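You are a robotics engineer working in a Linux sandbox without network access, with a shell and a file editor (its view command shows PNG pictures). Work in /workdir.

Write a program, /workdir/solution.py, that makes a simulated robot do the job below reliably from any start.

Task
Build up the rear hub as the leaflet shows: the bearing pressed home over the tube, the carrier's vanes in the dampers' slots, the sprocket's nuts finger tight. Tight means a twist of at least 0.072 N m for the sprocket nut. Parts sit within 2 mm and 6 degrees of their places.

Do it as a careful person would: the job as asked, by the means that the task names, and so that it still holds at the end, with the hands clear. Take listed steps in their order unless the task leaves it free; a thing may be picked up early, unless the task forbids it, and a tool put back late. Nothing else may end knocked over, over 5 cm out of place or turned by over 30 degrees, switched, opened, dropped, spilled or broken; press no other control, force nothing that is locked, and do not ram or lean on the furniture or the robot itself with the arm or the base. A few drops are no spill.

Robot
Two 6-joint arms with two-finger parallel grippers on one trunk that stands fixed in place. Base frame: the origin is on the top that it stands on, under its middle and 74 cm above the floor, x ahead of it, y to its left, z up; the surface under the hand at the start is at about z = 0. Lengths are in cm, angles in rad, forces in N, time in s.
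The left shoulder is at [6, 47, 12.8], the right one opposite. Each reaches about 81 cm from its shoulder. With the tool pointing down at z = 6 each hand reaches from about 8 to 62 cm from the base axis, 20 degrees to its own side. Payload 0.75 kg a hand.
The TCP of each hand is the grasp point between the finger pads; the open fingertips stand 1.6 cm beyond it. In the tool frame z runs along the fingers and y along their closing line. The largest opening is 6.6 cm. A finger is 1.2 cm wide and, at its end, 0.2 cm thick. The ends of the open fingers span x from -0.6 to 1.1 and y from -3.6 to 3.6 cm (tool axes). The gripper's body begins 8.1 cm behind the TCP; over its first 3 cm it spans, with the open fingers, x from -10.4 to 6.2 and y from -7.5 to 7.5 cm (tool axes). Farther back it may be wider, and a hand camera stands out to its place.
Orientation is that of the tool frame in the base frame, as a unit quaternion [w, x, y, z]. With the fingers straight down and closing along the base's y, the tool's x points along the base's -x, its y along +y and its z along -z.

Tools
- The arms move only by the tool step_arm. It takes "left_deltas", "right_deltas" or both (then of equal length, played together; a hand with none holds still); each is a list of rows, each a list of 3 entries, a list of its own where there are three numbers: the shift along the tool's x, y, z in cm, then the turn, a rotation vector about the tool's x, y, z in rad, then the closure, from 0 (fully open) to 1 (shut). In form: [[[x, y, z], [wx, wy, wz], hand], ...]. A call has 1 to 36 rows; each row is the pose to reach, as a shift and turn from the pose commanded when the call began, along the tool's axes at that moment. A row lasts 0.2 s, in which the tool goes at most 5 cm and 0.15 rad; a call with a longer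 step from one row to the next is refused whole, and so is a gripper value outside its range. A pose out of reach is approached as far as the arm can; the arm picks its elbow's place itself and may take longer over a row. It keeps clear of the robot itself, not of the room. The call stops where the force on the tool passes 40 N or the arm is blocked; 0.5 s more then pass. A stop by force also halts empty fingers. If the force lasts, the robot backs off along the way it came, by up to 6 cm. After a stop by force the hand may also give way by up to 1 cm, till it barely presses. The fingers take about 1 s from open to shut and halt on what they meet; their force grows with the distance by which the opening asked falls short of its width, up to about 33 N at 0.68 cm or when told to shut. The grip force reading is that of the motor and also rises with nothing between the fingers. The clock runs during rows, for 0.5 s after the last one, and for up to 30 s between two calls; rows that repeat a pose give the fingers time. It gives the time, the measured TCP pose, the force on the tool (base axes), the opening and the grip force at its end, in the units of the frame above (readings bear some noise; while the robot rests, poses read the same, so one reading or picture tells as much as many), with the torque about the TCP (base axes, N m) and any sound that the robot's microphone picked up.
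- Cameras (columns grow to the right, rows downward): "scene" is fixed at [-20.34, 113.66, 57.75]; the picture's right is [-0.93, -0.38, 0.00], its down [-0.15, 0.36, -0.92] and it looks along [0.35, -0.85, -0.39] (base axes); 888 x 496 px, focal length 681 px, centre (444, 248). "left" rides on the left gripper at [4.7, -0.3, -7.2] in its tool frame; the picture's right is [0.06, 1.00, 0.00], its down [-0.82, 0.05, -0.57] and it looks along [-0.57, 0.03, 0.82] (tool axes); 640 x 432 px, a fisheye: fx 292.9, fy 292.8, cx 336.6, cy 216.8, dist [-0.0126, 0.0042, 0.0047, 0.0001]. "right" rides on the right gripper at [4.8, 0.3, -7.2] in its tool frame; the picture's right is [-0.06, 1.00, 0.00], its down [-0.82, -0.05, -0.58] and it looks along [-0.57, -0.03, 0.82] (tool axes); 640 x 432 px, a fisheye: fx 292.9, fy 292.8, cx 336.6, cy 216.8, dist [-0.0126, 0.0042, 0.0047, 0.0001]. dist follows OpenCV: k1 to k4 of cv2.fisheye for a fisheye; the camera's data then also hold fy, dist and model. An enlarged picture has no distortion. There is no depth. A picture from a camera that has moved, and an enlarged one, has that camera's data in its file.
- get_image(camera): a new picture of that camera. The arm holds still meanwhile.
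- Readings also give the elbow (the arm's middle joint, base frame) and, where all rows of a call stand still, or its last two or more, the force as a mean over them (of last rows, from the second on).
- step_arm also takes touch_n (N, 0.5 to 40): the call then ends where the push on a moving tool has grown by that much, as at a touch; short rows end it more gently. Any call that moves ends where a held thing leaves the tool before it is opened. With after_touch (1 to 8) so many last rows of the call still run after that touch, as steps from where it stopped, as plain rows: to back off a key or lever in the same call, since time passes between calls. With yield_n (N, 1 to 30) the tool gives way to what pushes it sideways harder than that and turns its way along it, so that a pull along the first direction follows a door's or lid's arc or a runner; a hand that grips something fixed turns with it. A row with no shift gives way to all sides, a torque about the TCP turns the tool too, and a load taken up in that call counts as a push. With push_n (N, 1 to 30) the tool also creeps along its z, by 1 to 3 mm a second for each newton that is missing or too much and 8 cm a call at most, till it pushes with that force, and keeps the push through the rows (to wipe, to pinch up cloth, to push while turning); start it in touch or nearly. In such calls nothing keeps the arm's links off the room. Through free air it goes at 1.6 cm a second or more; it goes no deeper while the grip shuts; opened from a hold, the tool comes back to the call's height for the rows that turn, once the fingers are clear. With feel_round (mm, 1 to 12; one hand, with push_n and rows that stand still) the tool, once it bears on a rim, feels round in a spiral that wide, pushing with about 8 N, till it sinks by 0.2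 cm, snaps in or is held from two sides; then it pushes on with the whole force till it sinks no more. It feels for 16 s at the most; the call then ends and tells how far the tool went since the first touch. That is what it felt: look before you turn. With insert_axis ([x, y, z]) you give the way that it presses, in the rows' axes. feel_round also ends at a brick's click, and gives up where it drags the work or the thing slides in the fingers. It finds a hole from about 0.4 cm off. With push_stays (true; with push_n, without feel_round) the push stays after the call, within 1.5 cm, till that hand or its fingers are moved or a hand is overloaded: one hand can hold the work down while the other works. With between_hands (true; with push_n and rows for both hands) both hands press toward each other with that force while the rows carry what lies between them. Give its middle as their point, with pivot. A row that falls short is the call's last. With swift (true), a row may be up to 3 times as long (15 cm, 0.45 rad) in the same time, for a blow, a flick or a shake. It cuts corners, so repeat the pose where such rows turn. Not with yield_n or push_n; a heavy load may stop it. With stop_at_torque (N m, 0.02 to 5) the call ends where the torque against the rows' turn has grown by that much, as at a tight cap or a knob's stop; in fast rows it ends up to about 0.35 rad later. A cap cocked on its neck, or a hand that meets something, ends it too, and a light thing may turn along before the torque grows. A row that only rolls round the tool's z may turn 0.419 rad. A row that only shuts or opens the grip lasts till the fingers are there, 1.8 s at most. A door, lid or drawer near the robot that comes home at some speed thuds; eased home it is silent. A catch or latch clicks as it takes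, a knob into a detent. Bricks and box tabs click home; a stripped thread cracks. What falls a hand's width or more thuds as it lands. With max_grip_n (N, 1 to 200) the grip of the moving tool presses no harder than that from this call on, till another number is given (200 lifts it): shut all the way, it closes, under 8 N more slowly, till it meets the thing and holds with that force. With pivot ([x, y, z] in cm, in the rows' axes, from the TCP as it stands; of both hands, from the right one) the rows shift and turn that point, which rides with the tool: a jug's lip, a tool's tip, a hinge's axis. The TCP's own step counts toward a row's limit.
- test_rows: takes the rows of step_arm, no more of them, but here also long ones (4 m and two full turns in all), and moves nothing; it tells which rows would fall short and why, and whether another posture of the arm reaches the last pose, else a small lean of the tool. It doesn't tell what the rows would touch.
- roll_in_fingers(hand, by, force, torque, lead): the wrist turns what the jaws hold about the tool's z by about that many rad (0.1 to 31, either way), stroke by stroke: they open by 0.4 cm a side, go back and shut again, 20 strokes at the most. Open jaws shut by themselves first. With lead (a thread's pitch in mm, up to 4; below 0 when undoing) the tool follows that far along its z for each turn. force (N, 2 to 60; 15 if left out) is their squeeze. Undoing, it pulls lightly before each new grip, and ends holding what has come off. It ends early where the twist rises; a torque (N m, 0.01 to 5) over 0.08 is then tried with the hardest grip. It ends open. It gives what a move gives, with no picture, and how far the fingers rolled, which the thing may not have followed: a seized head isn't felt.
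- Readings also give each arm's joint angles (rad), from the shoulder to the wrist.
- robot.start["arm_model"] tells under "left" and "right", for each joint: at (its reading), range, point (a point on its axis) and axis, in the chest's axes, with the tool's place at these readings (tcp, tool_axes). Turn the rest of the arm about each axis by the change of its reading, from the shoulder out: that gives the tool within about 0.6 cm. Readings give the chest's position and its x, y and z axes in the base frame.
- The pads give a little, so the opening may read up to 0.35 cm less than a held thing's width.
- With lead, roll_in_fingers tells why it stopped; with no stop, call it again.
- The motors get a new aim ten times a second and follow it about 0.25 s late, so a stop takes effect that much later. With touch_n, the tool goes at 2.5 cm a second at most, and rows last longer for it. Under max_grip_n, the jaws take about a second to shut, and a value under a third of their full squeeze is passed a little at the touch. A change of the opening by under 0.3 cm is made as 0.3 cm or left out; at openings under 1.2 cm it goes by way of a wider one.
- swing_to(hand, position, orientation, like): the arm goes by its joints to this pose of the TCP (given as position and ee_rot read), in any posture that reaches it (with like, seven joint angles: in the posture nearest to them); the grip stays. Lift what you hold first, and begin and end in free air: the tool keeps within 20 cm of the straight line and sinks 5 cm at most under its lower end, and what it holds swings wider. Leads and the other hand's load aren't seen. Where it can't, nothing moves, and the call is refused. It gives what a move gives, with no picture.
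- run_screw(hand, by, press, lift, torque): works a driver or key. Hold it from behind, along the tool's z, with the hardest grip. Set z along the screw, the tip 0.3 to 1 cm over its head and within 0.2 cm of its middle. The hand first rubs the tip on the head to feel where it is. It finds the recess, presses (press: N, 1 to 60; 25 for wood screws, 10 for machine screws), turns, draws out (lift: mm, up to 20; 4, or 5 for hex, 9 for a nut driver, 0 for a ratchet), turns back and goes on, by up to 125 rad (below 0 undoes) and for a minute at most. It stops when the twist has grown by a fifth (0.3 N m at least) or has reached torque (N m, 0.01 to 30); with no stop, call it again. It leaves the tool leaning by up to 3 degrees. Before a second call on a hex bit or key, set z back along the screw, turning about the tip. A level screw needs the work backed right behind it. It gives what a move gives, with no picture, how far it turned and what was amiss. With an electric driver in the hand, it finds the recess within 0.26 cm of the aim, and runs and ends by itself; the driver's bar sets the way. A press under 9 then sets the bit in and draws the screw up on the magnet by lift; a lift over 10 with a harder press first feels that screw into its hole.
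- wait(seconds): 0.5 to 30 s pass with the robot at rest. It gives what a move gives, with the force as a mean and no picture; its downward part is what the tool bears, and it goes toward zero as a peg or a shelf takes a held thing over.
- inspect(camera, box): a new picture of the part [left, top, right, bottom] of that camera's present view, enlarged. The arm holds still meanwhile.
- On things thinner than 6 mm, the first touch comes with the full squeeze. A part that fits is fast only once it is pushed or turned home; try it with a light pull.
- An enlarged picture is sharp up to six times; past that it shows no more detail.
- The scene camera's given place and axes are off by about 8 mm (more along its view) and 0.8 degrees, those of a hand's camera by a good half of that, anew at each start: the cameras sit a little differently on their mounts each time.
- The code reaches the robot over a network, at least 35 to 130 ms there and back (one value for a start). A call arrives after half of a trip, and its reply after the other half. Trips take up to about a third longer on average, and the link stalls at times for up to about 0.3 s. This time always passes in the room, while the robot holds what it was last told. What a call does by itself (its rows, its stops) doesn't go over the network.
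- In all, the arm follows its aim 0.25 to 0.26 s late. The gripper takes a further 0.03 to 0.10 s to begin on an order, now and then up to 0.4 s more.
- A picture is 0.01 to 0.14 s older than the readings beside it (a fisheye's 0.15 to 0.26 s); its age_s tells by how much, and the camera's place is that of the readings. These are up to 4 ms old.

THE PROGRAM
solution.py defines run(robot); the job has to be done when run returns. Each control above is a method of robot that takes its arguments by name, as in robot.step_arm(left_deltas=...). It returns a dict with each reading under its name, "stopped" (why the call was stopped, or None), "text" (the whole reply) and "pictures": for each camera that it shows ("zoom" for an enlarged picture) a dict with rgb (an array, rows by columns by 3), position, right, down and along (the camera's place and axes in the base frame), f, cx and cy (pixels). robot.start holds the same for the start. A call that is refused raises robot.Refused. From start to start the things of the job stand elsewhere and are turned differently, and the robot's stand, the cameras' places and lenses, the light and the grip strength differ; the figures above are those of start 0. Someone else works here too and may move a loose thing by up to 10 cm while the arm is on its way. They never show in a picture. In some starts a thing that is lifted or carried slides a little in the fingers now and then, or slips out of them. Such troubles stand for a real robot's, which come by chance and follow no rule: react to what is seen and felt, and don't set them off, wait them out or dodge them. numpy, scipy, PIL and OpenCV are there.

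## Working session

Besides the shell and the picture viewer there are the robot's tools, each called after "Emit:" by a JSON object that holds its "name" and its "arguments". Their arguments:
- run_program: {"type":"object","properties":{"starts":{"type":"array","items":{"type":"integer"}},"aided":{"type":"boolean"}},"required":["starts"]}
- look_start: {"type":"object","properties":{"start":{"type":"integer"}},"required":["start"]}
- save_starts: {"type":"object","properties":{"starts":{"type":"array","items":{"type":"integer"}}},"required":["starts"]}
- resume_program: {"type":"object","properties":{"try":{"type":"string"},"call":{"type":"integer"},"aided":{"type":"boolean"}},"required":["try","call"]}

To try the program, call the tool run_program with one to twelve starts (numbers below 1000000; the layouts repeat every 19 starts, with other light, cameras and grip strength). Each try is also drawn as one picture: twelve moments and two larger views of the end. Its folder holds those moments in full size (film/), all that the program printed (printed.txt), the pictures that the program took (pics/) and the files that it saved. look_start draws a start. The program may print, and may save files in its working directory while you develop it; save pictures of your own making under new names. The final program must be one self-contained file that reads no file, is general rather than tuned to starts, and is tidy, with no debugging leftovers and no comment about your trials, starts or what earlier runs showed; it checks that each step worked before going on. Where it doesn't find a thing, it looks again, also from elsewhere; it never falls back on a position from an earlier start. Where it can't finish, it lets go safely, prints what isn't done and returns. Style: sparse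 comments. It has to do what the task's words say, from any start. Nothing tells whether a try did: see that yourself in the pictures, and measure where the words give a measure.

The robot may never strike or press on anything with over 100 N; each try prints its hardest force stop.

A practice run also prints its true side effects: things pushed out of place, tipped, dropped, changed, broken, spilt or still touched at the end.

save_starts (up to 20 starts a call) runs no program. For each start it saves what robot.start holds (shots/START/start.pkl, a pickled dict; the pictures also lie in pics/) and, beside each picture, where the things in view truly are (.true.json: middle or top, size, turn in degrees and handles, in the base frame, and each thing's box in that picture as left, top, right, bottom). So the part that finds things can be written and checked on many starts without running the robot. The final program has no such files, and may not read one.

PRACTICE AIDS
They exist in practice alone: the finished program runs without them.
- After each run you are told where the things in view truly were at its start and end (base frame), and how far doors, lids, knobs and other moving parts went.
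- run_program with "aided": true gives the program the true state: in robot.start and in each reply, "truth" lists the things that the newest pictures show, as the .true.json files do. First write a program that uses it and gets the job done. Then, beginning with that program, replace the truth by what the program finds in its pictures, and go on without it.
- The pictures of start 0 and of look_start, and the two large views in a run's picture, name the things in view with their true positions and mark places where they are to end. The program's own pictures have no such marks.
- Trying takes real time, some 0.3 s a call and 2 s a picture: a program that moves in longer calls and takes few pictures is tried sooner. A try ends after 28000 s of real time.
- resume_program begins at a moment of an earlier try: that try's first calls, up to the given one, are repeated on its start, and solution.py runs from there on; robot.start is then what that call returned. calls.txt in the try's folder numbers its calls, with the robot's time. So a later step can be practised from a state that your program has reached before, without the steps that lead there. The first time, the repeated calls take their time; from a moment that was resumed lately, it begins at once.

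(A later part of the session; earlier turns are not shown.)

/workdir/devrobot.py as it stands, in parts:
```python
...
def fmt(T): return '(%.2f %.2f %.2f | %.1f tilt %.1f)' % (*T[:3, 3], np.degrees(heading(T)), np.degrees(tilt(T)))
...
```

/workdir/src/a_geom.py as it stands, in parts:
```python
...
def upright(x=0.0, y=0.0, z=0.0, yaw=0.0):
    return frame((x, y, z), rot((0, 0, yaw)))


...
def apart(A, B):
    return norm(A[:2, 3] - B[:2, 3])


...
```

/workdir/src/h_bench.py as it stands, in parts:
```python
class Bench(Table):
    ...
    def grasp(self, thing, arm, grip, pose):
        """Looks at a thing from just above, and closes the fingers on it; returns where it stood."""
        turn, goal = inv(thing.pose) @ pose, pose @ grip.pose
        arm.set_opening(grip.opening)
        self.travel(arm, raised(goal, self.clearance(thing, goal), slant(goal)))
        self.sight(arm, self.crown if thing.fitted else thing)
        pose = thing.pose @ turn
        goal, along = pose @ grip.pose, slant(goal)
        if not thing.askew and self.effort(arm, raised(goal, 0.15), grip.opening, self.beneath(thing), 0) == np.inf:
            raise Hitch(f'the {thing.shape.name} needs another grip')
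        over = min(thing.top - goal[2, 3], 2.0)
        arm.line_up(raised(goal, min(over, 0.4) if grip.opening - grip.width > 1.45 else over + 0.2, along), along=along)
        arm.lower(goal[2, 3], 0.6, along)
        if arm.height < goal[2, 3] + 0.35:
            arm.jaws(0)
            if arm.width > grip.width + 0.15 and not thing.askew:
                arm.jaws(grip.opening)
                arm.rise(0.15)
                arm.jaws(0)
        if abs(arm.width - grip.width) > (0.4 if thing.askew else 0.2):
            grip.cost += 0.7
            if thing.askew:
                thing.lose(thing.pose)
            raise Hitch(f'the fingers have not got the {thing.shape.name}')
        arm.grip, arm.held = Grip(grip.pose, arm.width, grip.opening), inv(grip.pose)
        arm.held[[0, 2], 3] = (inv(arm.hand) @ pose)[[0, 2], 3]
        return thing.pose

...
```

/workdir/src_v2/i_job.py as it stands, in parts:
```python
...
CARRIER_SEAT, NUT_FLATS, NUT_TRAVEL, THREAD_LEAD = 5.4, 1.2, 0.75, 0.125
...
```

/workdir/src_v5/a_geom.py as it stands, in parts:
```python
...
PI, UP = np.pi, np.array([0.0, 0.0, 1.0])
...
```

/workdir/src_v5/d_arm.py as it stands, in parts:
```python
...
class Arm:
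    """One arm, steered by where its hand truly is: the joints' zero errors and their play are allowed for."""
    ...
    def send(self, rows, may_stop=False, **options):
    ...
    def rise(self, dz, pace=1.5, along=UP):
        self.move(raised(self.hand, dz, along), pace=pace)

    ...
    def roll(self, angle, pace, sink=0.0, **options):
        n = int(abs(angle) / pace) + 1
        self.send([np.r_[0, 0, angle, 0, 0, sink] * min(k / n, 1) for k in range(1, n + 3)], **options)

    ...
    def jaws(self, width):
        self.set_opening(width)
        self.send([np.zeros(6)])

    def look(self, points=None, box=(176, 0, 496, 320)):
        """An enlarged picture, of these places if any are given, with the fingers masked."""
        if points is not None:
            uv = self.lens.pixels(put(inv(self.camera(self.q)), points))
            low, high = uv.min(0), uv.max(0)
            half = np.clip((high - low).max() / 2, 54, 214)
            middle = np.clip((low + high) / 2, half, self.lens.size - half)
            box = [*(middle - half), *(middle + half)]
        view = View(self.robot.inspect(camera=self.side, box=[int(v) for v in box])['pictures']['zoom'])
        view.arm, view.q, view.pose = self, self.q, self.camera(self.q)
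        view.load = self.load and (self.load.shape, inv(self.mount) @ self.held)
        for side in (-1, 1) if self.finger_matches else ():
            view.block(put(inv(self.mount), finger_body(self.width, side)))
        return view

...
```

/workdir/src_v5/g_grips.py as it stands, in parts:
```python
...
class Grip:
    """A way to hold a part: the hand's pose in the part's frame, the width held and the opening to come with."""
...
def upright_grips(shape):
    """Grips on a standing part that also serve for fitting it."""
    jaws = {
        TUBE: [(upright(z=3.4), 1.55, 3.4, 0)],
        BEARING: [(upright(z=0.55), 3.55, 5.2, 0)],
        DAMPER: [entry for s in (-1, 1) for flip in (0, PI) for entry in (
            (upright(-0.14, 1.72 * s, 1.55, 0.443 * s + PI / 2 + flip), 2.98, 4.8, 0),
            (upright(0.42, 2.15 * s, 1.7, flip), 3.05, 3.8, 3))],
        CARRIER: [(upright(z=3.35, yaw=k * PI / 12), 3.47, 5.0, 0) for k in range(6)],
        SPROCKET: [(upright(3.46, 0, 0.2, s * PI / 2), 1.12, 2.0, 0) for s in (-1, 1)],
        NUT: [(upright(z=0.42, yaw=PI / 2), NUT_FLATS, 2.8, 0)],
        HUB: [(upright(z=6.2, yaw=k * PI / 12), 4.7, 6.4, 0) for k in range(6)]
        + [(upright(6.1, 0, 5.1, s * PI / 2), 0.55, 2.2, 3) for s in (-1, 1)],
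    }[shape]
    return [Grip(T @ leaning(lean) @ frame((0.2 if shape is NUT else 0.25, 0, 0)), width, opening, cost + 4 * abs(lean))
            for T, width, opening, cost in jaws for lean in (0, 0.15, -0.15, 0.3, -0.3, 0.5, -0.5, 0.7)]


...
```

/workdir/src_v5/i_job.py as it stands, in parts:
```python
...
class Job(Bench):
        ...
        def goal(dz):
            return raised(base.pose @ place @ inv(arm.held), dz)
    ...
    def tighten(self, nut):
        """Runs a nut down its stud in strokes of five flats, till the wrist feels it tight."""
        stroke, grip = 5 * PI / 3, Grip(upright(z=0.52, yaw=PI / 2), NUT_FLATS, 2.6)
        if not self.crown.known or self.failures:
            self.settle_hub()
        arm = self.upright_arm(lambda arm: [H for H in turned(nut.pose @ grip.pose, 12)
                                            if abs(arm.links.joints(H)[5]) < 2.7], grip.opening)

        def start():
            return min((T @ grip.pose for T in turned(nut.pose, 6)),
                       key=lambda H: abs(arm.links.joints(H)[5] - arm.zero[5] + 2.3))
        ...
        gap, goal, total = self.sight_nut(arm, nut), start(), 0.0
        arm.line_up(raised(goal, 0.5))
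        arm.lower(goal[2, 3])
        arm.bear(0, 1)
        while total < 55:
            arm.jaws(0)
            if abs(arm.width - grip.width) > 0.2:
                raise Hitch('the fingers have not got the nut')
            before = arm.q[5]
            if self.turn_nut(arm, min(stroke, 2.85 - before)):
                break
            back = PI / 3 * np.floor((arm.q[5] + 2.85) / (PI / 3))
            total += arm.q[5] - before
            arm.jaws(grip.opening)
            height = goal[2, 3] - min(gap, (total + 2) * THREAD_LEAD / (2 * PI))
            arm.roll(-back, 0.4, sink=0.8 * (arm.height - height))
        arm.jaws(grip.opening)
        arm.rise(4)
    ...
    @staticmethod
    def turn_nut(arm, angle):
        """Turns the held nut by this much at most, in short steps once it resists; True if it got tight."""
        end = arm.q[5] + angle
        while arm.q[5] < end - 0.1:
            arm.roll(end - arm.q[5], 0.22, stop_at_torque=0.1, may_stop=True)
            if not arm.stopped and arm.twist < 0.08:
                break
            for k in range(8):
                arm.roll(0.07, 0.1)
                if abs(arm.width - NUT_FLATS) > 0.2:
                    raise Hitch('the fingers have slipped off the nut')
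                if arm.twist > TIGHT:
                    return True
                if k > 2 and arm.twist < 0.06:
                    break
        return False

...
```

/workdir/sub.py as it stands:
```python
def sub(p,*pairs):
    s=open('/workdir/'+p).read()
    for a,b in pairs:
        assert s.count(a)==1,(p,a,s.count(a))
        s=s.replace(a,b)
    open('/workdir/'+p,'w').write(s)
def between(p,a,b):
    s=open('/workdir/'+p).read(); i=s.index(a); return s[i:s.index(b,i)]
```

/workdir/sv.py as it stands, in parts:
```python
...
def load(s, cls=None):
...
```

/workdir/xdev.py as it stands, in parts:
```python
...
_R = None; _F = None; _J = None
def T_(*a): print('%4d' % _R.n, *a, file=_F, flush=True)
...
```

```bash
cd /workdir && python3 - <<'EOF'
from sub import *
sub('src/d_arm.py',
("""    def look(self, points=None""","""    def pinch(self, grip):
        \"\"\"Shuts the fingers, once more a little higher if they meet something wider; True if they hold the width meant.\"\"\"
        leeway = np.clip(0.1 * grip.width, 0.12, 0.2)
        self.jaws(0)
        if self.width > grip.width + leeway:
            self.jaws(grip.opening)
            self.rise(0.18)
            self.jaws(0)
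        return abs(self.width - grip.width) < leeway

    def look(self, points=None"""))
sub('src/h_bench.py',
(between('src/h_bench.py',"        if arm.height < goal[2, 3] + 0.35:","            grip.cost += 0.7"),
"""        got = arm.height < goal[2, 3] + 0.35
        if got and thing.askew:
            arm.jaws(0)
        if not (got and (abs(arm.width - grip.width) < 0.4 if thing.askew else arm.pinch(grip))):
"""))
sub('src/i_job.py',
("Grip(upright(z=0.52, yaw=PI / 2), NUT_FLATS, 2.6)","Grip(upright(z=0.4, yaw=PI / 2), NUT_FLATS, 2.6)"),
("""            arm.jaws(0)
            if abs(arm.width - grip.width) > 0.2:
                raise""","""            if not arm.pinch(grip):
                raise"""),
("""            before = arm.q[5]
            if self.turn_nut(arm, min(stroke, 2.85 - before)):""","""            before, left = arm.q[5], gap * 2 * PI / THREAD_LEAD - total
            if self.turn_nut(arm, min(stroke, 2.85 - before), 0.24 if left > 11 else 0.16):"""),
("def turn_nut(arm, angle):","def turn_nut(arm, angle, pace):"),
("arm.roll(end - arm.q[5], 0.22,","arm.roll(end - arm.q[5], pace,"),
("                if k > 2 and arm.twist < 0.06:","                if k > 2 and arm.twist < 0.06 or arm.q[5] > 2.95:"))
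sub('src/g_grips.py',("(upright(3.46, 0, 0.2, s * PI / 2), 1.12, 2.0, 0)","(upright(3.46, 0, 0.2, s * PI / 2), 1.15, 2.0, 0)"),
("CARRIER: [(upright(z=3.35, yaw=k * PI / 12), 3.47, 5.0, 0)","CARRIER: [(upright(z=3.35, yaw=k * PI / 12), 3.5, 5.0, 0)"))
EOF
grep -n "got" src/h_bench.py; cat x11.py | head -60; cat xres.py; cat x12.py | head -30
```

```text
253:        got = arm.height < goal[2, 3] + 0.35
254:        if got and thing.askew:
256:        if not (got and (abs(arm.width - grip.width) < 0.4 if thing.askew else arm.pinch(grip))):
260:            raise Hitch(f'the fingers have not got the {thing.shape.name}')

# ---- dataset of drops (dev only)
def _collect(robot):
    job = Job(robot); job.attempt(job.survey, robot.Refused)
    seed = int(abs(robot.start['left_position'][0] * 100 + robot.start['right_position'][1] * 1000 + robot.start['left_joint angles'][1] * 1e4)); rng = np.random.default_rng(seed)
    stage = int(abs(robot.start['pictures']['scene']['position'][0] * 100)) % 4
    job.attempt(job.settle_hub, robot.Refused)
    fits = [[], [DAMPER] * 2, [DAMPER] * 4 + [CARRIER], [DAMPER, DAMPER, CARRIER, SPROCKET]][stage]
    drops = [[(TUBE, 4), (DAMPER, 5), (BEARING, 5), (DAMPER, 8), (NUT, 16), (DAMPER, 9), (CARRIER, 9)],
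             [(DAMPER, 4), (TUBE, 16), (DAMPER, 7), (NUT, 16), (BEARING, 8), (CARRIER, 6)],
             [(NUT, 16), (TUBE, 16), (NUT, 16), (SPROCKET, 6)],
             [(NUT, 5), (NUT, 5), (NUT, 6), (DAMPER, 9), (DAMPER, 9), (NUT, 4)]][stage]
    for s in fits: job.attempt(lambda: job.insert(s), robot.Refused)
    out = []
    for shape, r in drops:
        try:
            job.failures = 0
            ts = [t for t in job.loose(shape) if t.known]
            way = ts and job.plan(ts, lambda arm, grip: 0.1 * arm.span(job.hub.pose))
            if not way: continue
            thing, arm = way[:2]; job.pick(*way)
            xy = job.hub.xy + polar(r * rng.uniform(0.5, 1.1), arm.bearing(job.hub.pose) + PI + rng.uniform(-1.5, 1.5))
            H = leaning(rng.uniform(0, 0.3), rng.uniform(0, 6.3)) @ upright(yaw=arm.bearing(job.hub.pose))
            H = frame((*xy, job.crown.top + 2.5 + 0.3 * shape.radius) - (H @ arm.held)[:3, 3]) @ H
            job.travel(arm, H); thing.pose = arm.hand @ arm.held; arm.load = None; thing.known = False
            arm.jaws(arm.OPEN if shape is not SPROCKET else 2.2); arm.rise(4); arm.set_opening(arm.OPEN)
            point = np.r_[thing.xy, 4]; views = []
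            for twist, leans in ((0, (0, .15, .3, .45)), (2.1, (0, .15, .3, .45)), (-2.1, (0, .15, .3, .45)), (0, (0.5, 0.4))):
                V = job.vantage(arm, point, 27, twist, leans)
                if V is not None:
                    job.travel(arm, V); v = arm.look(box=(166, 0, 506, 340)); v.arm = None
                    views.append(dict(rgb=v.rgb, f=v.f, centre=v.centre, pose=v.pose, free=np.packbits(v.free), truth=_R.last_truth))
            out.append(dict(shape=shape.name, drop=thing.pose, views=views, known=[(t.shape.name, t.pose, t.fitted) for t in job.standing()], leaflet=job.leaflet))
            T_('DROP', shape.name, len(views), _true(shape, thing.pose)); _pk.dump(out, open('drops.pkl', 'wb'))
        except (Hitch, robot.Refused):
            job.failures = 1
            try: job.regroup(); [job.set_down(a) for a in job.arms if a.load]
            except Exception: pass
    print('stage', stage, len(out))
_run = _collect

# ---- resume (dev only)
def resumed(robot, run, k):
    SH = {s.name: s for s in (HUB, TUBE, BEARING, DAMPER, CARRIER, SPROCKET, NUT, STAND)}
    now = robot.start; st = _pk.load(open('/workdir/runs/%s/log.pkl' % run, 'rb'))[0][2]
    st['pictures'] = {c: dict(p, rgb=np.zeros((432, 640, 3), np.uint8)) for c, p in st['pictures'].items()}
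    robot.start = st; job = Job(robot); S = _pk.loads(_pk.load(open('/workdir/runs/%s/states.pkl' % run, 'rb'))[k][1]); job.leaflet = S['leaflet']
    for a, d in zip(job.arms, S['arms']): a.__dict__.update(d); a.finger_matches = [1]
    job.things = []
    for d in S['things']:
        t = Thing(SH[d['shape']]); t.__dict__.update({k: v for k, v in d.items() if k != 'shape'}); job.things.append(t)
    job.hub, job.carrier, job.sprocket = job.things[:3]
    return job

def _exp(robot):
    job = resumed(robot, '031_start230', 14); rng = np.random.default_rng(2)
    move = job.carrier_play()
    for k in range(21):
        variant = k % 3
        want = np.r_[0, 0, rng.uniform(-.01, .01), polar(0.05, rng.uniform(0, 6.3)), 0] if norm(move[3:]) > .1 else np.r_[0, 0, rng.uniform(-.015, .015), polar(0.15, rng.uniform(0, 6.3)), 0]
        try:
            way = variant == 1 and job.plan([job.carrier], push=job.hub.pose[:3, :3] @ (move - want)[3:]) or job.plan([job.carrier]); _, arm, grip, _ = way
            goal = job.grasp(*way) @ inv(job.carrier.pose) @ job.hub.pose @ nudge(move - want)
            job.sight(arm, job.sprocket, 0.4); n = _R.n
            G = goal @ inv(job.hub.pose) @ arm.hand
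            if variant == 2:
                arm.bear(-7, 3); arm.slack = arm.slack * 0
                for _ in range(3):
                    arm.move(raised(G, 0.25), pace=0.5)
                    if apart(G, arm.hand) < 0.05: break
                f = arm.push; z = arm.height - G[2, 3]
                arm.move(G, pace=0.5); arm.jaws(grip.opening)
            else: f = z = 0; arm.drag(G, 0.05)
            n = _R.n - n
            arm.rise(4)
            new = job.carrier_play()
            print('var', variant, 'n', n, 'asked', (move - want)[2:5].round(2), 'err %.2f %.2f' % (norm((want - new)[3:]), 4.5 * abs((want - new)[2])), '%.1f %.2f' % (f, z)); move = new
        except Hitch as e: print(e)
_run = _exp
```

```bash
cd /workdir && python3 - <<'EOF'
from sub import *
sub('src/h_bench.py',
(between('src/h_bench.py',"        got = arm.height < goal[2, 3] + 0.35","            grip.cost += 0.7"),
"""        if arm.height > goal[2, 3] + 0.35 or not arm.pinch(grip, sure=not thing.askew):
"""))
sub('src/d_arm.py',
(between('src/d_arm.py',"    def pinch(self, grip):","    def look(self"),
'''    def pinch(self, grip, sure=True):
        """Shuts the fingers, and again a little higher if they surely met something else; True if the width is right."""
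        leeway = np.clip(0.1 * grip.width, 0.12, 0.2) if sure else 0.4
        self.jaws(0)
        if sure and self.width > grip.width + leeway:
            self.jaws(grip.opening)
            self.rise(0.18)
            self.jaws(0)
        return abs(self.width - grip.width) < leeway

'''))
EOF
cat > xdrop.py <<'EOF'

# ---- practice only: lets go of the load at random moments, to exercise the recovery code
_follow = Arm.follow; _rng = []; _drops = Counter()
def _follow2(self, poses, hold=1):
    poses = list(poses)
    if not _rng: _rng.append(np.random.default_rng(int(abs(_R.start['left_position'][0] * 1e4 + _R.start['pictures']['scene']['position'][0] * 1e6)) + _SEED))
    rng = _rng[0]
    if self.load and len(poses) > 1 and sum(_drops.values()) < 6 and _drops[self.load.shape.name] < 2:
        p = {'nut': 0.05, 'damper': 0.035}.get(self.load.shape.name, 0.1) * (2 if len(poses) > 6 else 0.6)
        if rng.random() < p:
            k = rng.integers(1, len(poses) + 1); _follow(self, poses[:k], 0); _drops[self.load.shape.name] += 1
            T_('!! HITCH forced drop', self.load.shape.name, fmt(self.hand @ self.held), 'hub dist %.1f' % apart(self.hand @ self.held, _J.hub.pose))
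            self.jaws(self.width + 0.7); self.send([np.zeros(6)] * 2); self.jaws(0)
            poses = poses[k:]
    _follow(self, poses, hold)
Arm.follow = _follow2; _SEED = 0
EOF
./mk.sh devrobot.py xdev.py xdrop.py
```

```text
(no output)
```

Emit:
{"name": "run_program", "arguments": {"starts": [247,249,251,252,253,254,255,256,258,259,260,261], "aided": true}}

```text
start 247: the program ran to its end; ended at 1579 s after 901 calls; force stops 0; side effects: none; picture: runs/036_start247/film.png
truly, at the start (base frame, cm): rear wheel hub middle [18.5, 12.8, 3.5], turned -74.0 degrees; distance tube middle [13.0, -8.6, 2.4], turned -28.0 degrees; rubber damper middle [33.8, 3.6, 1.2], turned 88.0 degrees; rubber damper middle [43.2, -25.4, 1.2], turned -170.0 degrees; rubber damper middle [20.3, -9.3, 1.2], turned -175.0 degrees; rubber damper middle [19.3, -19.1, 1.2], turned 21.0 degrees; sprocket carrier middle [34.4, -8.1, 2.3], turned 16.0 degrees; rear sprocket middle [34.5, 31.0, 2.5], turned -90.0 degrees; wheel bearing middle [12.2, -0.6, 0.6], turned 30.0 degrees; sprocket nut middle [40.8, 13.2, 0.5], turned -57.0 degrees; sprocket nut middle [24.0, 36.5, 0.5], turned 72.0 degrees; sprocket nut middle [26.9, 26.0, 0.5], turned 120.0 degrees; sprocket nut middle [41.7, 22.3, 0.5], turned 8.0 degrees; leaflet middle [57.9, 3.2, 13.3], turned -96.0 degrees
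truly, at the end (base frame, cm): rear wheel hub middle [20.3, -1.5, 3.5], turned -85.0 degrees; distance tube middle [20.4, -1.5, 3.4], turned -33.0 degrees; rubber damper middle [20.1, 2.3, 5.8], turned 95.0 degrees; rubber damper middle [20.6, -5.4, 5.8], turned -86.0 degrees; rubber damper middle [16.4, -1.8, 5.8], turned -176.0 degrees; rubber damper middle [24.2, -1.3, 5.8], turned 4.0 degrees; sprocket carrier middle [20.4, -1.6, 7.7], turned 4.0 degrees; rear sprocket middle [20.4, -1.6, 8.0], turned -175.0 degrees; wheel bearing middle [20.3, -1.5, 6.5], turned 58.0 degrees; sprocket nut middle [23.3, 1.8, 8.8], turned -90.0 degrees; sprocket nut middle [17.0, 1.4, 8.8], turned 1.0 degrees; sprocket nut middle [17.4, -5.0, 8.8], turned -64.0 degrees; sprocket nut middle [23.8, -4.5, 8.8], turned 133.0 degrees
calls 901 hitches 12

start 249: the program ran to its end; ended at 1574 s after 906 calls; force stops 0; side effects: none; picture: runs/036_start249/film.png
truly, at the start (base frame, cm): rear wheel hub middle [30.7, -7.5, 3.5], turned -89.0 degrees; distance tube middle [40.2, -21.7, 2.4], turned 91.0 degrees; rubber damper middle [13.8, 1.3, 1.2], turned -133.0 degrees; rubber damper middle [6.7, -14.9, 1.2], turned 125.0 degrees; rubber damper middle [31.7, -27.0, 1.2], turned 114.0 degrees; rubber damper middle [43.7, -15.1, 1.2], turned -17.0 degrees; sprocket carrier middle [50.5, -38.1, 2.3], turned -155.0 degrees; rear sprocket middle [34.5, 21.0, 2.5], turned -90.0 degrees; wheel bearing middle [14.1, 10.5, 0.6], turned 68.0 degrees; sprocket nut middle [39.9, 7.5, 0.5], turned 57.0 degrees; sprocket nut middle [33.4, 7.9, 0.5], turned 147.0 degrees; sprocket nut middle [47.6, 1.1, 0.5], turned -96.0 degrees; sprocket nut middle [8.2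, 24.8, 0.5], turned 106.0 degrees; leaflet middle [61.7, 4.4, 13.3], turned -87.0 degrees
truly, at the end (base frame, cm): rear wheel hub middle [19.8, -0.3, 3.5], turned -84.0 degrees; distance tube middle [19.8, -0.4, 3.4], turned 118.0 degrees; rubber damper middle [16.0, -0.8, 5.8], turned -174.0 degrees; rubber damper middle [19.5, 3.5, 5.8], turned 96.0 degrees; rubber damper middle [23.7, 0.0, 5.8], turned 6.0 degrees; sprocket carrier middle [19.8, -0.4, 7.7], turned 6.0 degrees; rear sprocket middle [19.8, -0.3, 8.0], turned -85.0 degrees; wheel bearing middle [19.8, -0.3, 6.5], turned 51.0 degrees; sprocket nut middle [16.4, 2.5, 8.8], turned 2.0 degrees; sprocket nut middle [22.7, 3.1, 8.8], turned 101.0 degrees; sprocket nut middle [23.3, -3.2, 8.8], turned -121.0 degrees; sprocket nut middle [17.0, -3.8, 8.8], turned 105.0 degrees
calls 906 hitches 15

start 251: the program ran to its end; ended at 1357 s after 824 calls; force stops 0; side effects: none; picture: runs/036_start251/film.png
truly, at the start (base frame, cm): rear wheel hub middle [43.4, 1.9, 3.5], turned -154.0 degrees; distance tube middle [8.3, 10.1, 2.4], turned 143.0 degrees; rubber damper middle [28.1, -5.4, 1.2], turned 37.0 degrees; rubber damper middle [28.7, -18.8, 1.2], turned -175.0 degrees; rubber damper middle [41.0, -38.2, 1.2], turned 133.0 degrees; rubber damper middle [25.7, -30.7, 1.2], turned 82.0 degrees; sprocket carrier middle [43.2, -19.5, 2.3], turned -13.0 degrees; rear sprocket middle [39.5, 26.0, 2.5], turned -90.0 degrees; wheel bearing middle [29.0, 11.3, 0.6], turned 64.0 degrees; sprocket nut middle [19.5, -7.3, 0.5], turned -149.0 degrees; sprocket nut middle [22.6, 7.7, 0.5], turned -40.0 degrees; sprocket nut middle [25.4, 24.9, 0.5], turned 107.0 degrees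; sprocket nut middle [39.9, 17.8, 0.5], turned 20.0 degrees; leaflet middle [67.4, 11.6, 13.3], turned -90.0 degrees
truly, at the end (base frame, cm): rear wheel hub middle [21.1, -2.3, 3.5], turned -144.0 degrees; rubber damper middle [23.4, -5.5, 5.8], turned -54.0 degrees; rubber damper middle [24.3, 0.0, 5.8], turned 35.0 degrees; rubber damper middle [18.0, -4.5, 5.8], turned -144.0 degrees; rubber damper middle [18.9, 0.9, 5.8], turned 125.0 degrees; sprocket carrier middle [21.2, -2.3, 7.7], turned 36.0 degrees; rear sprocket middle [21.2, -2.3, 8.0], turned -144.0 degrees; wheel bearing middle [21.1, -2.3, 6.5], turned 57.0 degrees; sprocket nut middle [25.6, -3.0, 8.8], turned 150.0 degrees; sprocket nut middle [20.5, -6.8, 8.8], turned -78.0 degrees; sprocket nut middle [16.7, -1.6, 8.8], turned 1.0 degrees; sprocket nut middle [21.9, 2.1, 8.8], turned -1.0 degrees
calls 824 hitches 7

start 252: the program ran to its end; ended at 2040 s after 1132 calls; force stops 3, the hardest at 56 N; side effects: none; picture: runs/036_start252/film.png
truly, at the start (base frame, cm): rear wheel hub middle [42.1, 8.0, 3.5], turned -161.0 degrees; distance tube middle [21.5, -24.0, 2.4], turned 156.0 degrees; rubber damper middle [16.3, 2.7, 1.2], turned -168.0 degrees; rubber damper middle [37.4, -42.3, 1.2], turned -5.0 degrees; rubber damper middle [47.2, -35.5, 1.2], turned -52.0 degrees; rubber damper middle [49.2, -15.6, 1.2], turned -177.0 degrees; sprocket carrier middle [34.2, -12.4, 2.3], turned -57.0 degrees; rear sprocket middle [39.5, 26.0, 2.5], turned -90.0 degrees; wheel bearing middle [27.4, 16.5, 0.6], turned 37.0 degrees; sprocket nut middle [19.4, -13.0, 0.5], turned 132.0 degrees; sprocket nut middle [46.8, 27.9, 0.5], turned 0.0 degrees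; sprocket nut middle [26.5, 6.7, 0.5], turned 64.0 degrees; sprocket nut middle [29.2, 39.2, 0.5], turned -6.0 degrees; leaflet middle [66.1, 8.1, 13.3], turned -91.0 degrees
truly, at the end (base frame, cm): rear wheel hub middle [24.6, -0.7, 3.5], turned -161.0 degrees; rubber damper middle [21.0, -2.0, 5.8], turned -161.0 degrees; rubber damper middle [25.9, -4.4, 5.8], turned -71.0 degrees; sprocket carrier middle [24.7, -0.7, 7.7], turned -71.0 degrees; rear sprocket middle [24.8, -0.7, 8.0], turned -161.0 degrees; wheel bearing middle [24.6, -0.7, 6.5], turned 8.0 degrees; sprocket nut middle [22.8, -4.7, 8.8], turned 112.0 degrees; sprocket nut middle [31.7, -1.7, 8.8], turned -102.0 degrees; sprocket nut middle [26.7, 3.4, 8.8], turned 72.0 degrees; sprocket nut middle [20.7, 1.3, 8.8], turned -105.0 degrees
Not done: nut 4, centring the carrier (no nut is to be seen)
calls 1132 hitches 10

start 253: the program ran to its end; ended at 1489 s after 877 calls; force stops 0; side effects: none; picture: runs/036_start253/film.png
truly, at the start (base frame, cm): rear wheel hub middle [27.5, 6.0, 3.5], turned -80.0 degrees; distance tube middle [20.5, -8.3, 2.4], turned 4.0 degrees; rubber damper middle [28.7, -28.6, 1.2], turned 147.0 degrees; rubber damper middle [13.2, -29.7, 1.2], turned 88.0 degrees; rubber damper middle [48.9, -26.6, 1.2], turned -113.0 degrees; rubber damper middle [7.7, -12.3, 1.2], turned -134.0 degrees; sprocket carrier middle [39.5, -11.8, 2.3], turned -77.0 degrees; rear sprocket middle [34.5, 26.0, 2.5], turned -90.0 degrees; wheel bearing middle [43.5, -35.0, 0.6], turned 125.0 degrees; sprocket nut middle [20.1, 33.7, 0.5], turned 14.0 degrees; sprocket nut middle [36.4, 18.5, 0.5], turned -49.0 degrees; sprocket nut middle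 [11.3, -3.9, 0.5], turned 103.0 degrees; sprocket nut middle [10.6, 20.2, 0.5], turned 57.0 degrees; leaflet middle [59.6, 13.6, 13.3], turned -93.0 degrees
truly, at the end (base frame, cm): rear wheel hub middle [23.9, -0.5, 3.5], turned -86.0 degrees; distance tube middle [23.8, -0.4, 3.4], turned 37.0 degrees; rubber damper middle [20.1, -0.8, 5.8], turned -175.0 degrees; sprocket carrier middle [23.9, -0.4, 7.7], turned -85.0 degrees; rear sprocket middle [23.9, -0.4, 8.0], turned -176.0 degrees; wheel bearing middle [23.9, -0.5, 6.5], turned 177.0 degrees; sprocket nut middle [20.4, 2.5, 8.8], turned -121.0 degrees; sprocket nut middle [27.3, -3.3, 8.8], turned -109.0 degrees; sprocket nut middle [21.0, -3.9, 8.8], turned 55.0 degrees; sprocket nut middle [26.8, 3.0, 8.8], turned 29.0 degrees
calls 877 hitches 7

start 254: the program ran to its end; ended at 1358 s after 762 calls; force stops 0; side effects: none; picture: runs/036_start254/film.png
truly, at the start (base frame, cm): rear wheel hub middle [31.5, 12.1, 3.5], turned -71.0 degrees; distance tube middle [7.2, 12.3, 2.4], turned -3.0 degrees; rubber damper middle [14.4, -18.0, 1.2], turned -50.0 degrees; rubber damper middle [50.5, -15.1, 1.2], turned 37.0 degrees; rubber damper middle [56.8, -26.0, 1.2], turned 18.0 degrees; rubber damper middle [18.1, -36.9, 1.2], turned -89.0 degrees; sprocket carrier middle [32.3, -10.5, 2.3], turned -88.0 degrees; rear sprocket middle [34.5, 31.0, 2.5], turned -90.0 degrees; wheel bearing middle [6.6, 7.2, 0.6], turned 117.0 degrees; sprocket nut middle [4.9, 17.5, 0.5], turned 12.0 degrees; sprocket nut middle [27.8, 42.8, 0.5], turned 68.0 degrees; sprocket nut middle [17.3, 11.0, 0.5], turned 19.0 degrees; sprocket nut middle [10.6, 28.4, 0.5], turned 24.0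 degrees; leaflet middle [57.0, 19.0, 13.3], turned -89.0 degrees
truly, at the end (base frame, cm): rear wheel hub middle [19.7, -0.8, 3.5], turned -69.0 degrees; distance tube middle [19.8, -0.8, 3.4], turned 9.0 degrees; rubber damper middle [21.1, -4.3, 5.8], turned -69.0 degrees; rubber damper middle [23.3, 0.7, 5.8], turned 22.0 degrees; sprocket carrier middle [19.7, -0.7, 7.7], turned -68.0 degrees; rear sprocket middle [19.7, -0.7, 8.0], turned -159.0 degrees; wheel bearing middle [19.7, -0.8, 6.5], turned 106.0 degrees; sprocket nut middle [15.6, 1.1, 8.8], turned -44.0 degrees; sprocket nut middle [23.8, -2.5, 8.8], turned -169.0 degrees; sprocket nut middle [17.9, -4.8, 8.8], turned 78.0 degrees; sprocket nut middle [21.5, 3.4, 8.8], turned 14.0 degrees; leaflet middle [57.0, 19.0, 13.3], turned -89.0 degrees
calls 762 hitches 11

start 255: the program ran to its end; ended at 1584 s after 959 calls; force stops 0; side effects: none; picture: runs/036_start255/film.png
truly, at the start (base frame, cm): rear wheel hub middle [33.0, -6.3, 3.5], turned -82.0 degrees; distance tube middle [21.2, 2.0, 2.4], turned -167.0 degrees; rubber damper middle [29.3, -32.6, 1.2], turned -91.0 degrees; rubber damper middle [23.2, -23.6, 1.2], turned 171.0 degrees; rubber damper middle [13.7, -33.1, 1.2], turned 68.0 degrees; rubber damper middle [38.8, -39.8, 1.2], turned 38.0 degrees; sprocket carrier middle [45.4, -25.4, 2.3], turned -109.0 degrees; rear sprocket middle [39.5, 16.0, 2.5], turned -90.0 degrees; wheel bearing middle [13.4, 0.2, 0.6], turned 23.0 degrees; sprocket nut middle [10.2, -9.2, 0.5], turned 97.0 degrees; sprocket nut middle [17.6, 14.7, 0.5], turned 24.0 degrees; sprocket nut middle [29.4, 12.0, 0.5], turned 153.0 degrees; sprocket nut middle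 [32.5, 26.6, 0.5], turned 32.0 degrees; leaflet middle [66.0, -6.4, 13.3], turned -89.0 degrees
truly, at the end (base frame, cm): rear wheel hub middle [27.2, -1.1, 3.5], turned -82.0 degrees; distance tube middle [27.3, -1.2, 3.4], turned -168.0 degrees; rubber damper middle [27.8, -4.9, 5.8], turned -82.0 degrees; rubber damper middle [23.4, -1.7, 5.8], turned -172.0 degrees; rubber damper middle [31.2, -0.6, 5.8], turned 8.0 degrees; rubber damper middle [26.8, 2.7, 5.8], turned 98.0 degrees; sprocket carrier middle [27.3, -1.2, 7.7], turned -82.0 degrees; rear sprocket middle [27.3, -1.2, 8.0], turned -82.0 degrees; wheel bearing middle [27.2, -1.1, 6.5], turned -34.0 degrees; sprocket nut middle [23.7, 1.5, 8.8], turned 77.0 degrees; sprocket nut middle [30.9, -3.9, 8.8], turned 30.0 degrees; sprocket nut middle [30.0, 2.4, 8.8], turned -149.0 degrees; sprocket nut middle [24.6, -4.8, 8.8], turned 32.0 degrees
calls 959 hitches 12

start 256: the program ran to its end; ended at 1421 s after 809 calls; force stops 0; side effects: none; picture: runs/036_start256/film.png
truly, at the start (base frame, cm): rear wheel hub middle [30.5, -5.0, 3.5], turned -80.0 degrees; distance tube middle [23.4, -25.2, 2.4], turned 53.0 degrees; rubber damper middle [11.3, -25.2, 1.2], turned -97.0 degrees; rubber damper middle [41.7, -48.6, 1.2], turned 30.0 degrees; rubber damper middle [46.7, -0.8, 1.2], turned 32.0 degrees; rubber damper middle [25.1, -44.7, 1.2], turned -112.0 degrees; sprocket carrier middle [35.2, -26.0, 2.3], turned 45.0 degrees; rear sprocket middle [39.5, 16.0, 2.5], turned -90.0 degrees; wheel bearing middle [42.5, -40.6, 0.6], turned 166.0 degrees; sprocket nut middle [31.1, 30.3, 0.5], turned 79.0 degrees; sprocket nut middle [48.8, 20.2, 0.5], turned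 105.0 degrees; sprocket nut middle [11.2, 19.5, 0.5], turned -33.0 degrees; sprocket nut middle [49.4, 6.2, 0.5], turned -89.0 degrees; leaflet middle [63.2, -5.5, 13.3], turned -95.0 degrees
truly, at the end (base frame, cm): rear wheel hub middle [23.3, -0.6, 3.5], turned -84.0 degrees; distance tube middle [23.3, -0.6, 3.4], turned 77.0 degrees; rubber damper middle [19.4, -1.1, 5.8], turned -174.0 degrees; rubber damper middle [22.8, 3.2, 5.8], turned 96.0 degrees; rubber damper middle [27.1, -0.2, 5.8], turned 7.0 degrees; sprocket carrier middle [23.3, -0.6, 7.7], turned 96.0 degrees; rear sprocket middle [23.3, -0.7, 8.0], turned -174.0 degrees; wheel bearing middle [23.3, -0.6, 6.5], turned -144.0 degrees; sprocket nut middle [26.1, 2.9, 8.8], turned 29.0 degrees; sprocket nut middle [20.4, -4.1, 8.8], turned 29.0 degrees; sprocket nut middle [19.8, 2.2, 8.8], turned -63.0 degrees; sprocket nut middle [26.8, -3.5, 8.8], turned -92.0 degrees
calls 809 hitches 4

start 258: the program ran to its end; ended at 1684 s after 971 calls; force stops 0; side effects: none; picture: runs/036_start258/film.png
truly, at the start (base frame, cm): rear wheel hub middle [30.0, -5.1, 3.5], turned -86.0 degrees; distance tube middle [38.5, -43.3, 2.4], turned 158.0 degrees; rubber damper middle [21.8, -19.2, 1.2], turned 24.0 degrees; rubber damper middle [21.5, -31.1, 1.2], turned -180.0 degrees; rubber damper middle [43.9, -7.6, 1.2], turned 159.0 degrees; rubber damper middle [22.5, -40.8, 1.2], turned -70.0 degrees; sprocket carrier middle [44.2, -23.7, 2.3], turned 36.0 degrees; rear sprocket middle [39.5, 16.0, 2.5], turned -90.0 degrees; wheel bearing middle [39.1, -37.7, 0.6], turned 180.0 degrees; sprocket nut middle [19.0, -0.6, 0.5], turned -120.0 degrees; sprocket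 nut middle [52.6, 5.4, 0.5], turned -4.0 degrees; sprocket nut middle [15.4, -0.5, 0.5], turned 110.0 degrees; sprocket nut middle [27.6, 31.5, 0.5], turned 124.0 degrees; leaflet middle [66.3, -1.7, 13.3], turned -89.0 degrees
truly, at the end (base frame, cm): rear wheel hub middle [23.1, -1.1, 3.5], turned -85.0 degrees; distance tube middle [23.2, -1.1, 3.4], turned -125.0 degrees; rubber damper middle [23.4, -4.9, 5.8], turned -86.0 degrees; rubber damper middle [19.3, -1.4, 5.8], turned -176.0 degrees; rubber damper middle [22.9, 2.7, 5.8], turned 95.0 degrees; rubber damper middle [27.0, -0.9, 5.8], turned 4.0 degrees; sprocket carrier middle [23.2, -1.2, 7.7], turned 94.0 degrees; rear sprocket middle [23.2, -1.1, 8.0], turned -175.0 degrees; wheel bearing middle [23.1, -1.1, 6.5], turned -130.0 degrees; sprocket nut middle [26.1, 2.3, 8.8], turned -167.0 degrees; sprocket nut middle [26.6, -4.1, 8.8], turned -34.0 degrees; sprocket nut middle [20.3, -4.6, 8.8], turned 41.0 degrees; sprocket nut middle [19.8, 1.8, 8.8], turned 58.0 degrees
calls 971 hitches 13

start 259: the program ran to its end; ended at 1481 s after 840 calls; force stops 0; side effects: none; picture: runs/036_start259/film.png
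truly, at the start (base frame, cm): rear wheel hub middle [32.9, 3.6, 3.5], turned 92.0 degrees; distance tube middle [31.1, -33.2, 2.4], turned -149.0 degrees; rubber damper middle [45.7, -34.7, 1.2], turned 89.0 degrees; rubber damper middle [19.6, -13.0, 1.2], turned -8.0 degrees; rubber damper middle [21.0, -29.3, 1.2], turned -55.0 degrees; rubber damper middle [40.5, -40.8, 1.2], turned 89.0 degrees; sprocket carrier middle [31.9, -15.6, 2.3], turned -78.0 degrees; rear sprocket middle [34.5, 21.0, 2.5], turned -90.0 degrees; wheel bearing middle [20.3, 0.4, 0.6], turned 46.0 degrees; sprocket nut middle [15.7, 22.7, 0.5], turned -117.0 degrees; sprocket nut middle [14.8, 1.0, 0.5], turned 144.0 degrees; sprocket nut middle [34.6, 28.4, 0.5], turned 147.0 degrees; sprocket nut middle [21.9, 6.4, 0.5], turned -68.0 degrees; leaflet middle [57.5, -6.3, 13.3], turned -80.0 degrees
truly, at the end (base frame, cm): rear wheel hub middle [25.1, -2.3, 3.5], turned 92.0 degrees; distance tube middle [25.2, -2.4, 3.4], turned -110.0 degrees; rubber damper middle [25.0, 1.5, 5.8], turned 92.0 degrees; rubber damper middle [29.0, -2.2, 5.8], turned 2.0 degrees; rubber damper middle [25.2, -6.2, 5.8], turned -88.0 degrees; rubber damper middle [21.2, -2.4, 5.8], turned -178.0 degrees; sprocket carrier middle [25.1, -2.3, 7.7], turned -88.0 degrees; rear sprocket middle [25.1, -2.3, 8.0], turned -88.0 degrees; wheel bearing middle [25.1, -2.3, 6.5], turned 90.0 degrees; sprocket nut middle [22.0, -5.6, 8.8], turned -97.0 degrees; sprocket nut middle [21.8, 0.8, 8.8], turned 143.0 degrees; sprocket nut middle [28.3, -5.4, 8.8], turned 144.0 degrees; sprocket nut middle [28.1, 1.0, 8.8], turned -110.0 degrees
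calls 840 hitches 11

start 260: the program ran to its end; ended at 1167 s after 681 calls; force stops 0; side effects: none; picture: runs/036_start260/film.png
truly, at the start (base frame, cm): rear wheel hub middle [19.3, -0.2, 3.5], turned 176.0 degrees; distance tube middle [5.5, -7.6, 2.4], turned 60.0 degrees; rubber damper middle [47.4, -37.0, 1.2], turned -77.0 degrees; rubber damper middle [35.0, -36.6, 1.2], turned -162.0 degrees; rubber damper middle [41.1, -18.1, 1.2], turned 111.0 degrees; rubber damper middle [23.6, -30.5, 1.2], turned -133.0 degrees; sprocket carrier middle [44.3, -2.8, 2.3], turned -151.0 degrees; rear sprocket middle [39.5, 26.0, 2.5], turned -90.0 degrees; wheel bearing middle [21.9, -13.5, 0.6], turned -117.0 degrees; sprocket nut middle [23.4, 25.9, 0.5], turned 176.0 degrees; sprocket nut middle [42.8, 40.8, 0.5], turned 16.0 degrees; sprocket nut middle [27.1, 26.6, 0.5], turned 117.0 degrees; sprocket nut middle [26.1, 32.7, 0.5], turned 144.0 degrees; leaflet middle [67.2, 6.6, 13.3], turned -90.0 degrees
truly, at the end (base frame, cm): rear wheel hub middle [19.4, -0.4, 3.5], turned 174.0 degrees; rubber damper middle [23.3, -0.8, 5.8], turned -6.0 degrees; rubber damper middle [19.9, 3.4, 5.8], turned 84.0 degrees; rubber damper middle [15.6, 0.0, 5.8], turned 174.0 degrees; sprocket carrier middle [19.4, -0.4, 7.7], turned -96.0 degrees; rear sprocket middle [19.4, -0.4, 8.0], turned 174.0 degrees; wheel bearing middle [19.4, -0.4, 6.5], turned -124.0 degrees; sprocket nut middle [16.6, 3.1, 8.8], turned 139.0 degrees; sprocket nut middle [22.9, 2.4, 8.8], turned -39.0 degrees; sprocket nut middle [15.9, -3.3, 8.8], turned 78.0 degrees; sprocket nut middle [22.3, -3.9, 8.8], turned 75.0 degrees
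calls 681 hitches 5

start 261: the program ran to its end; ended at 1318 s after 728 calls; force stops 0; side effects: none; picture: runs/036_start261/film.png
truly, at the start (base frame, cm): rear wheel hub middle [25.8, -7.9, 3.5], turned 111.0 degrees; distance tube middle [16.9, -21.2, 2.4], turned 180.0 degrees; rubber damper middle [24.0, -38.6, 1.2], turned -100.0 degrees; rubber damper middle [36.2, -39.9, 1.2], turned -42.0 degrees; rubber damper middle [20.6, -47.1, 1.2], turned 106.0 degrees; rubber damper middle [37.6, -60.0, 1.2], turned -14.0 degrees; sprocket carrier middle [34.2, -25.8, 2.3], turned 178.0 degrees; rear sprocket middle [34.5, 11.0, 2.5], turned -90.0 degrees; wheel bearing middle [5.5, -26.6, 0.6], turned -72.0 degrees; sprocket nut middle [22.8, 16.5, 0.5], turned 21.0 degrees; sprocket nut middle [18.8, 25.5, 0.5], turned -95.0 degrees; sprocket nut middle [39.4, -13.5, 0.5], turned 166.0 degrees; sprocket nut middle [40.1, -3.0, 0.5], turned -93.0 degrees; leaflet middle [54.4, -6.5, 13.3], turned -90.0 degrees
truly, at the end (base frame, cm): rear wheel hub middle [22.6, -2.2, 3.5], turned 121.0 degrees; distance tube middle [22.6, -2.3, 3.4], turned -176.0 degrees; rubber damper middle [24.5, -5.5, 5.8], turned -59.0 degrees; rubber damper middle [25.9, -0.3, 5.8], turned 31.0 degrees; rubber damper middle [19.2, -4.2, 5.8], turned -150.0 degrees; rubber damper middle [20.6, 1.1, 5.8], turned 120.0 degrees; sprocket carrier middle [22.6, -2.2, 7.7], turned -150.0 degrees; rear sprocket middle [22.6, -2.2, 8.0], turned -61.0 degrees; sprocket nut middle [18.3, -1.1, 8.8], turned -7.0 degrees; sprocket nut middle [23.8, 2.1, 8.8], turned -29.0 degrees; sprocket nut middle [26.9, -3.4, 8.8], turned 83.0 degrees; sprocket nut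 middle [21.4, -6.6, 8.8], turned -98.0 degrees
calls 728 hitches 9
```

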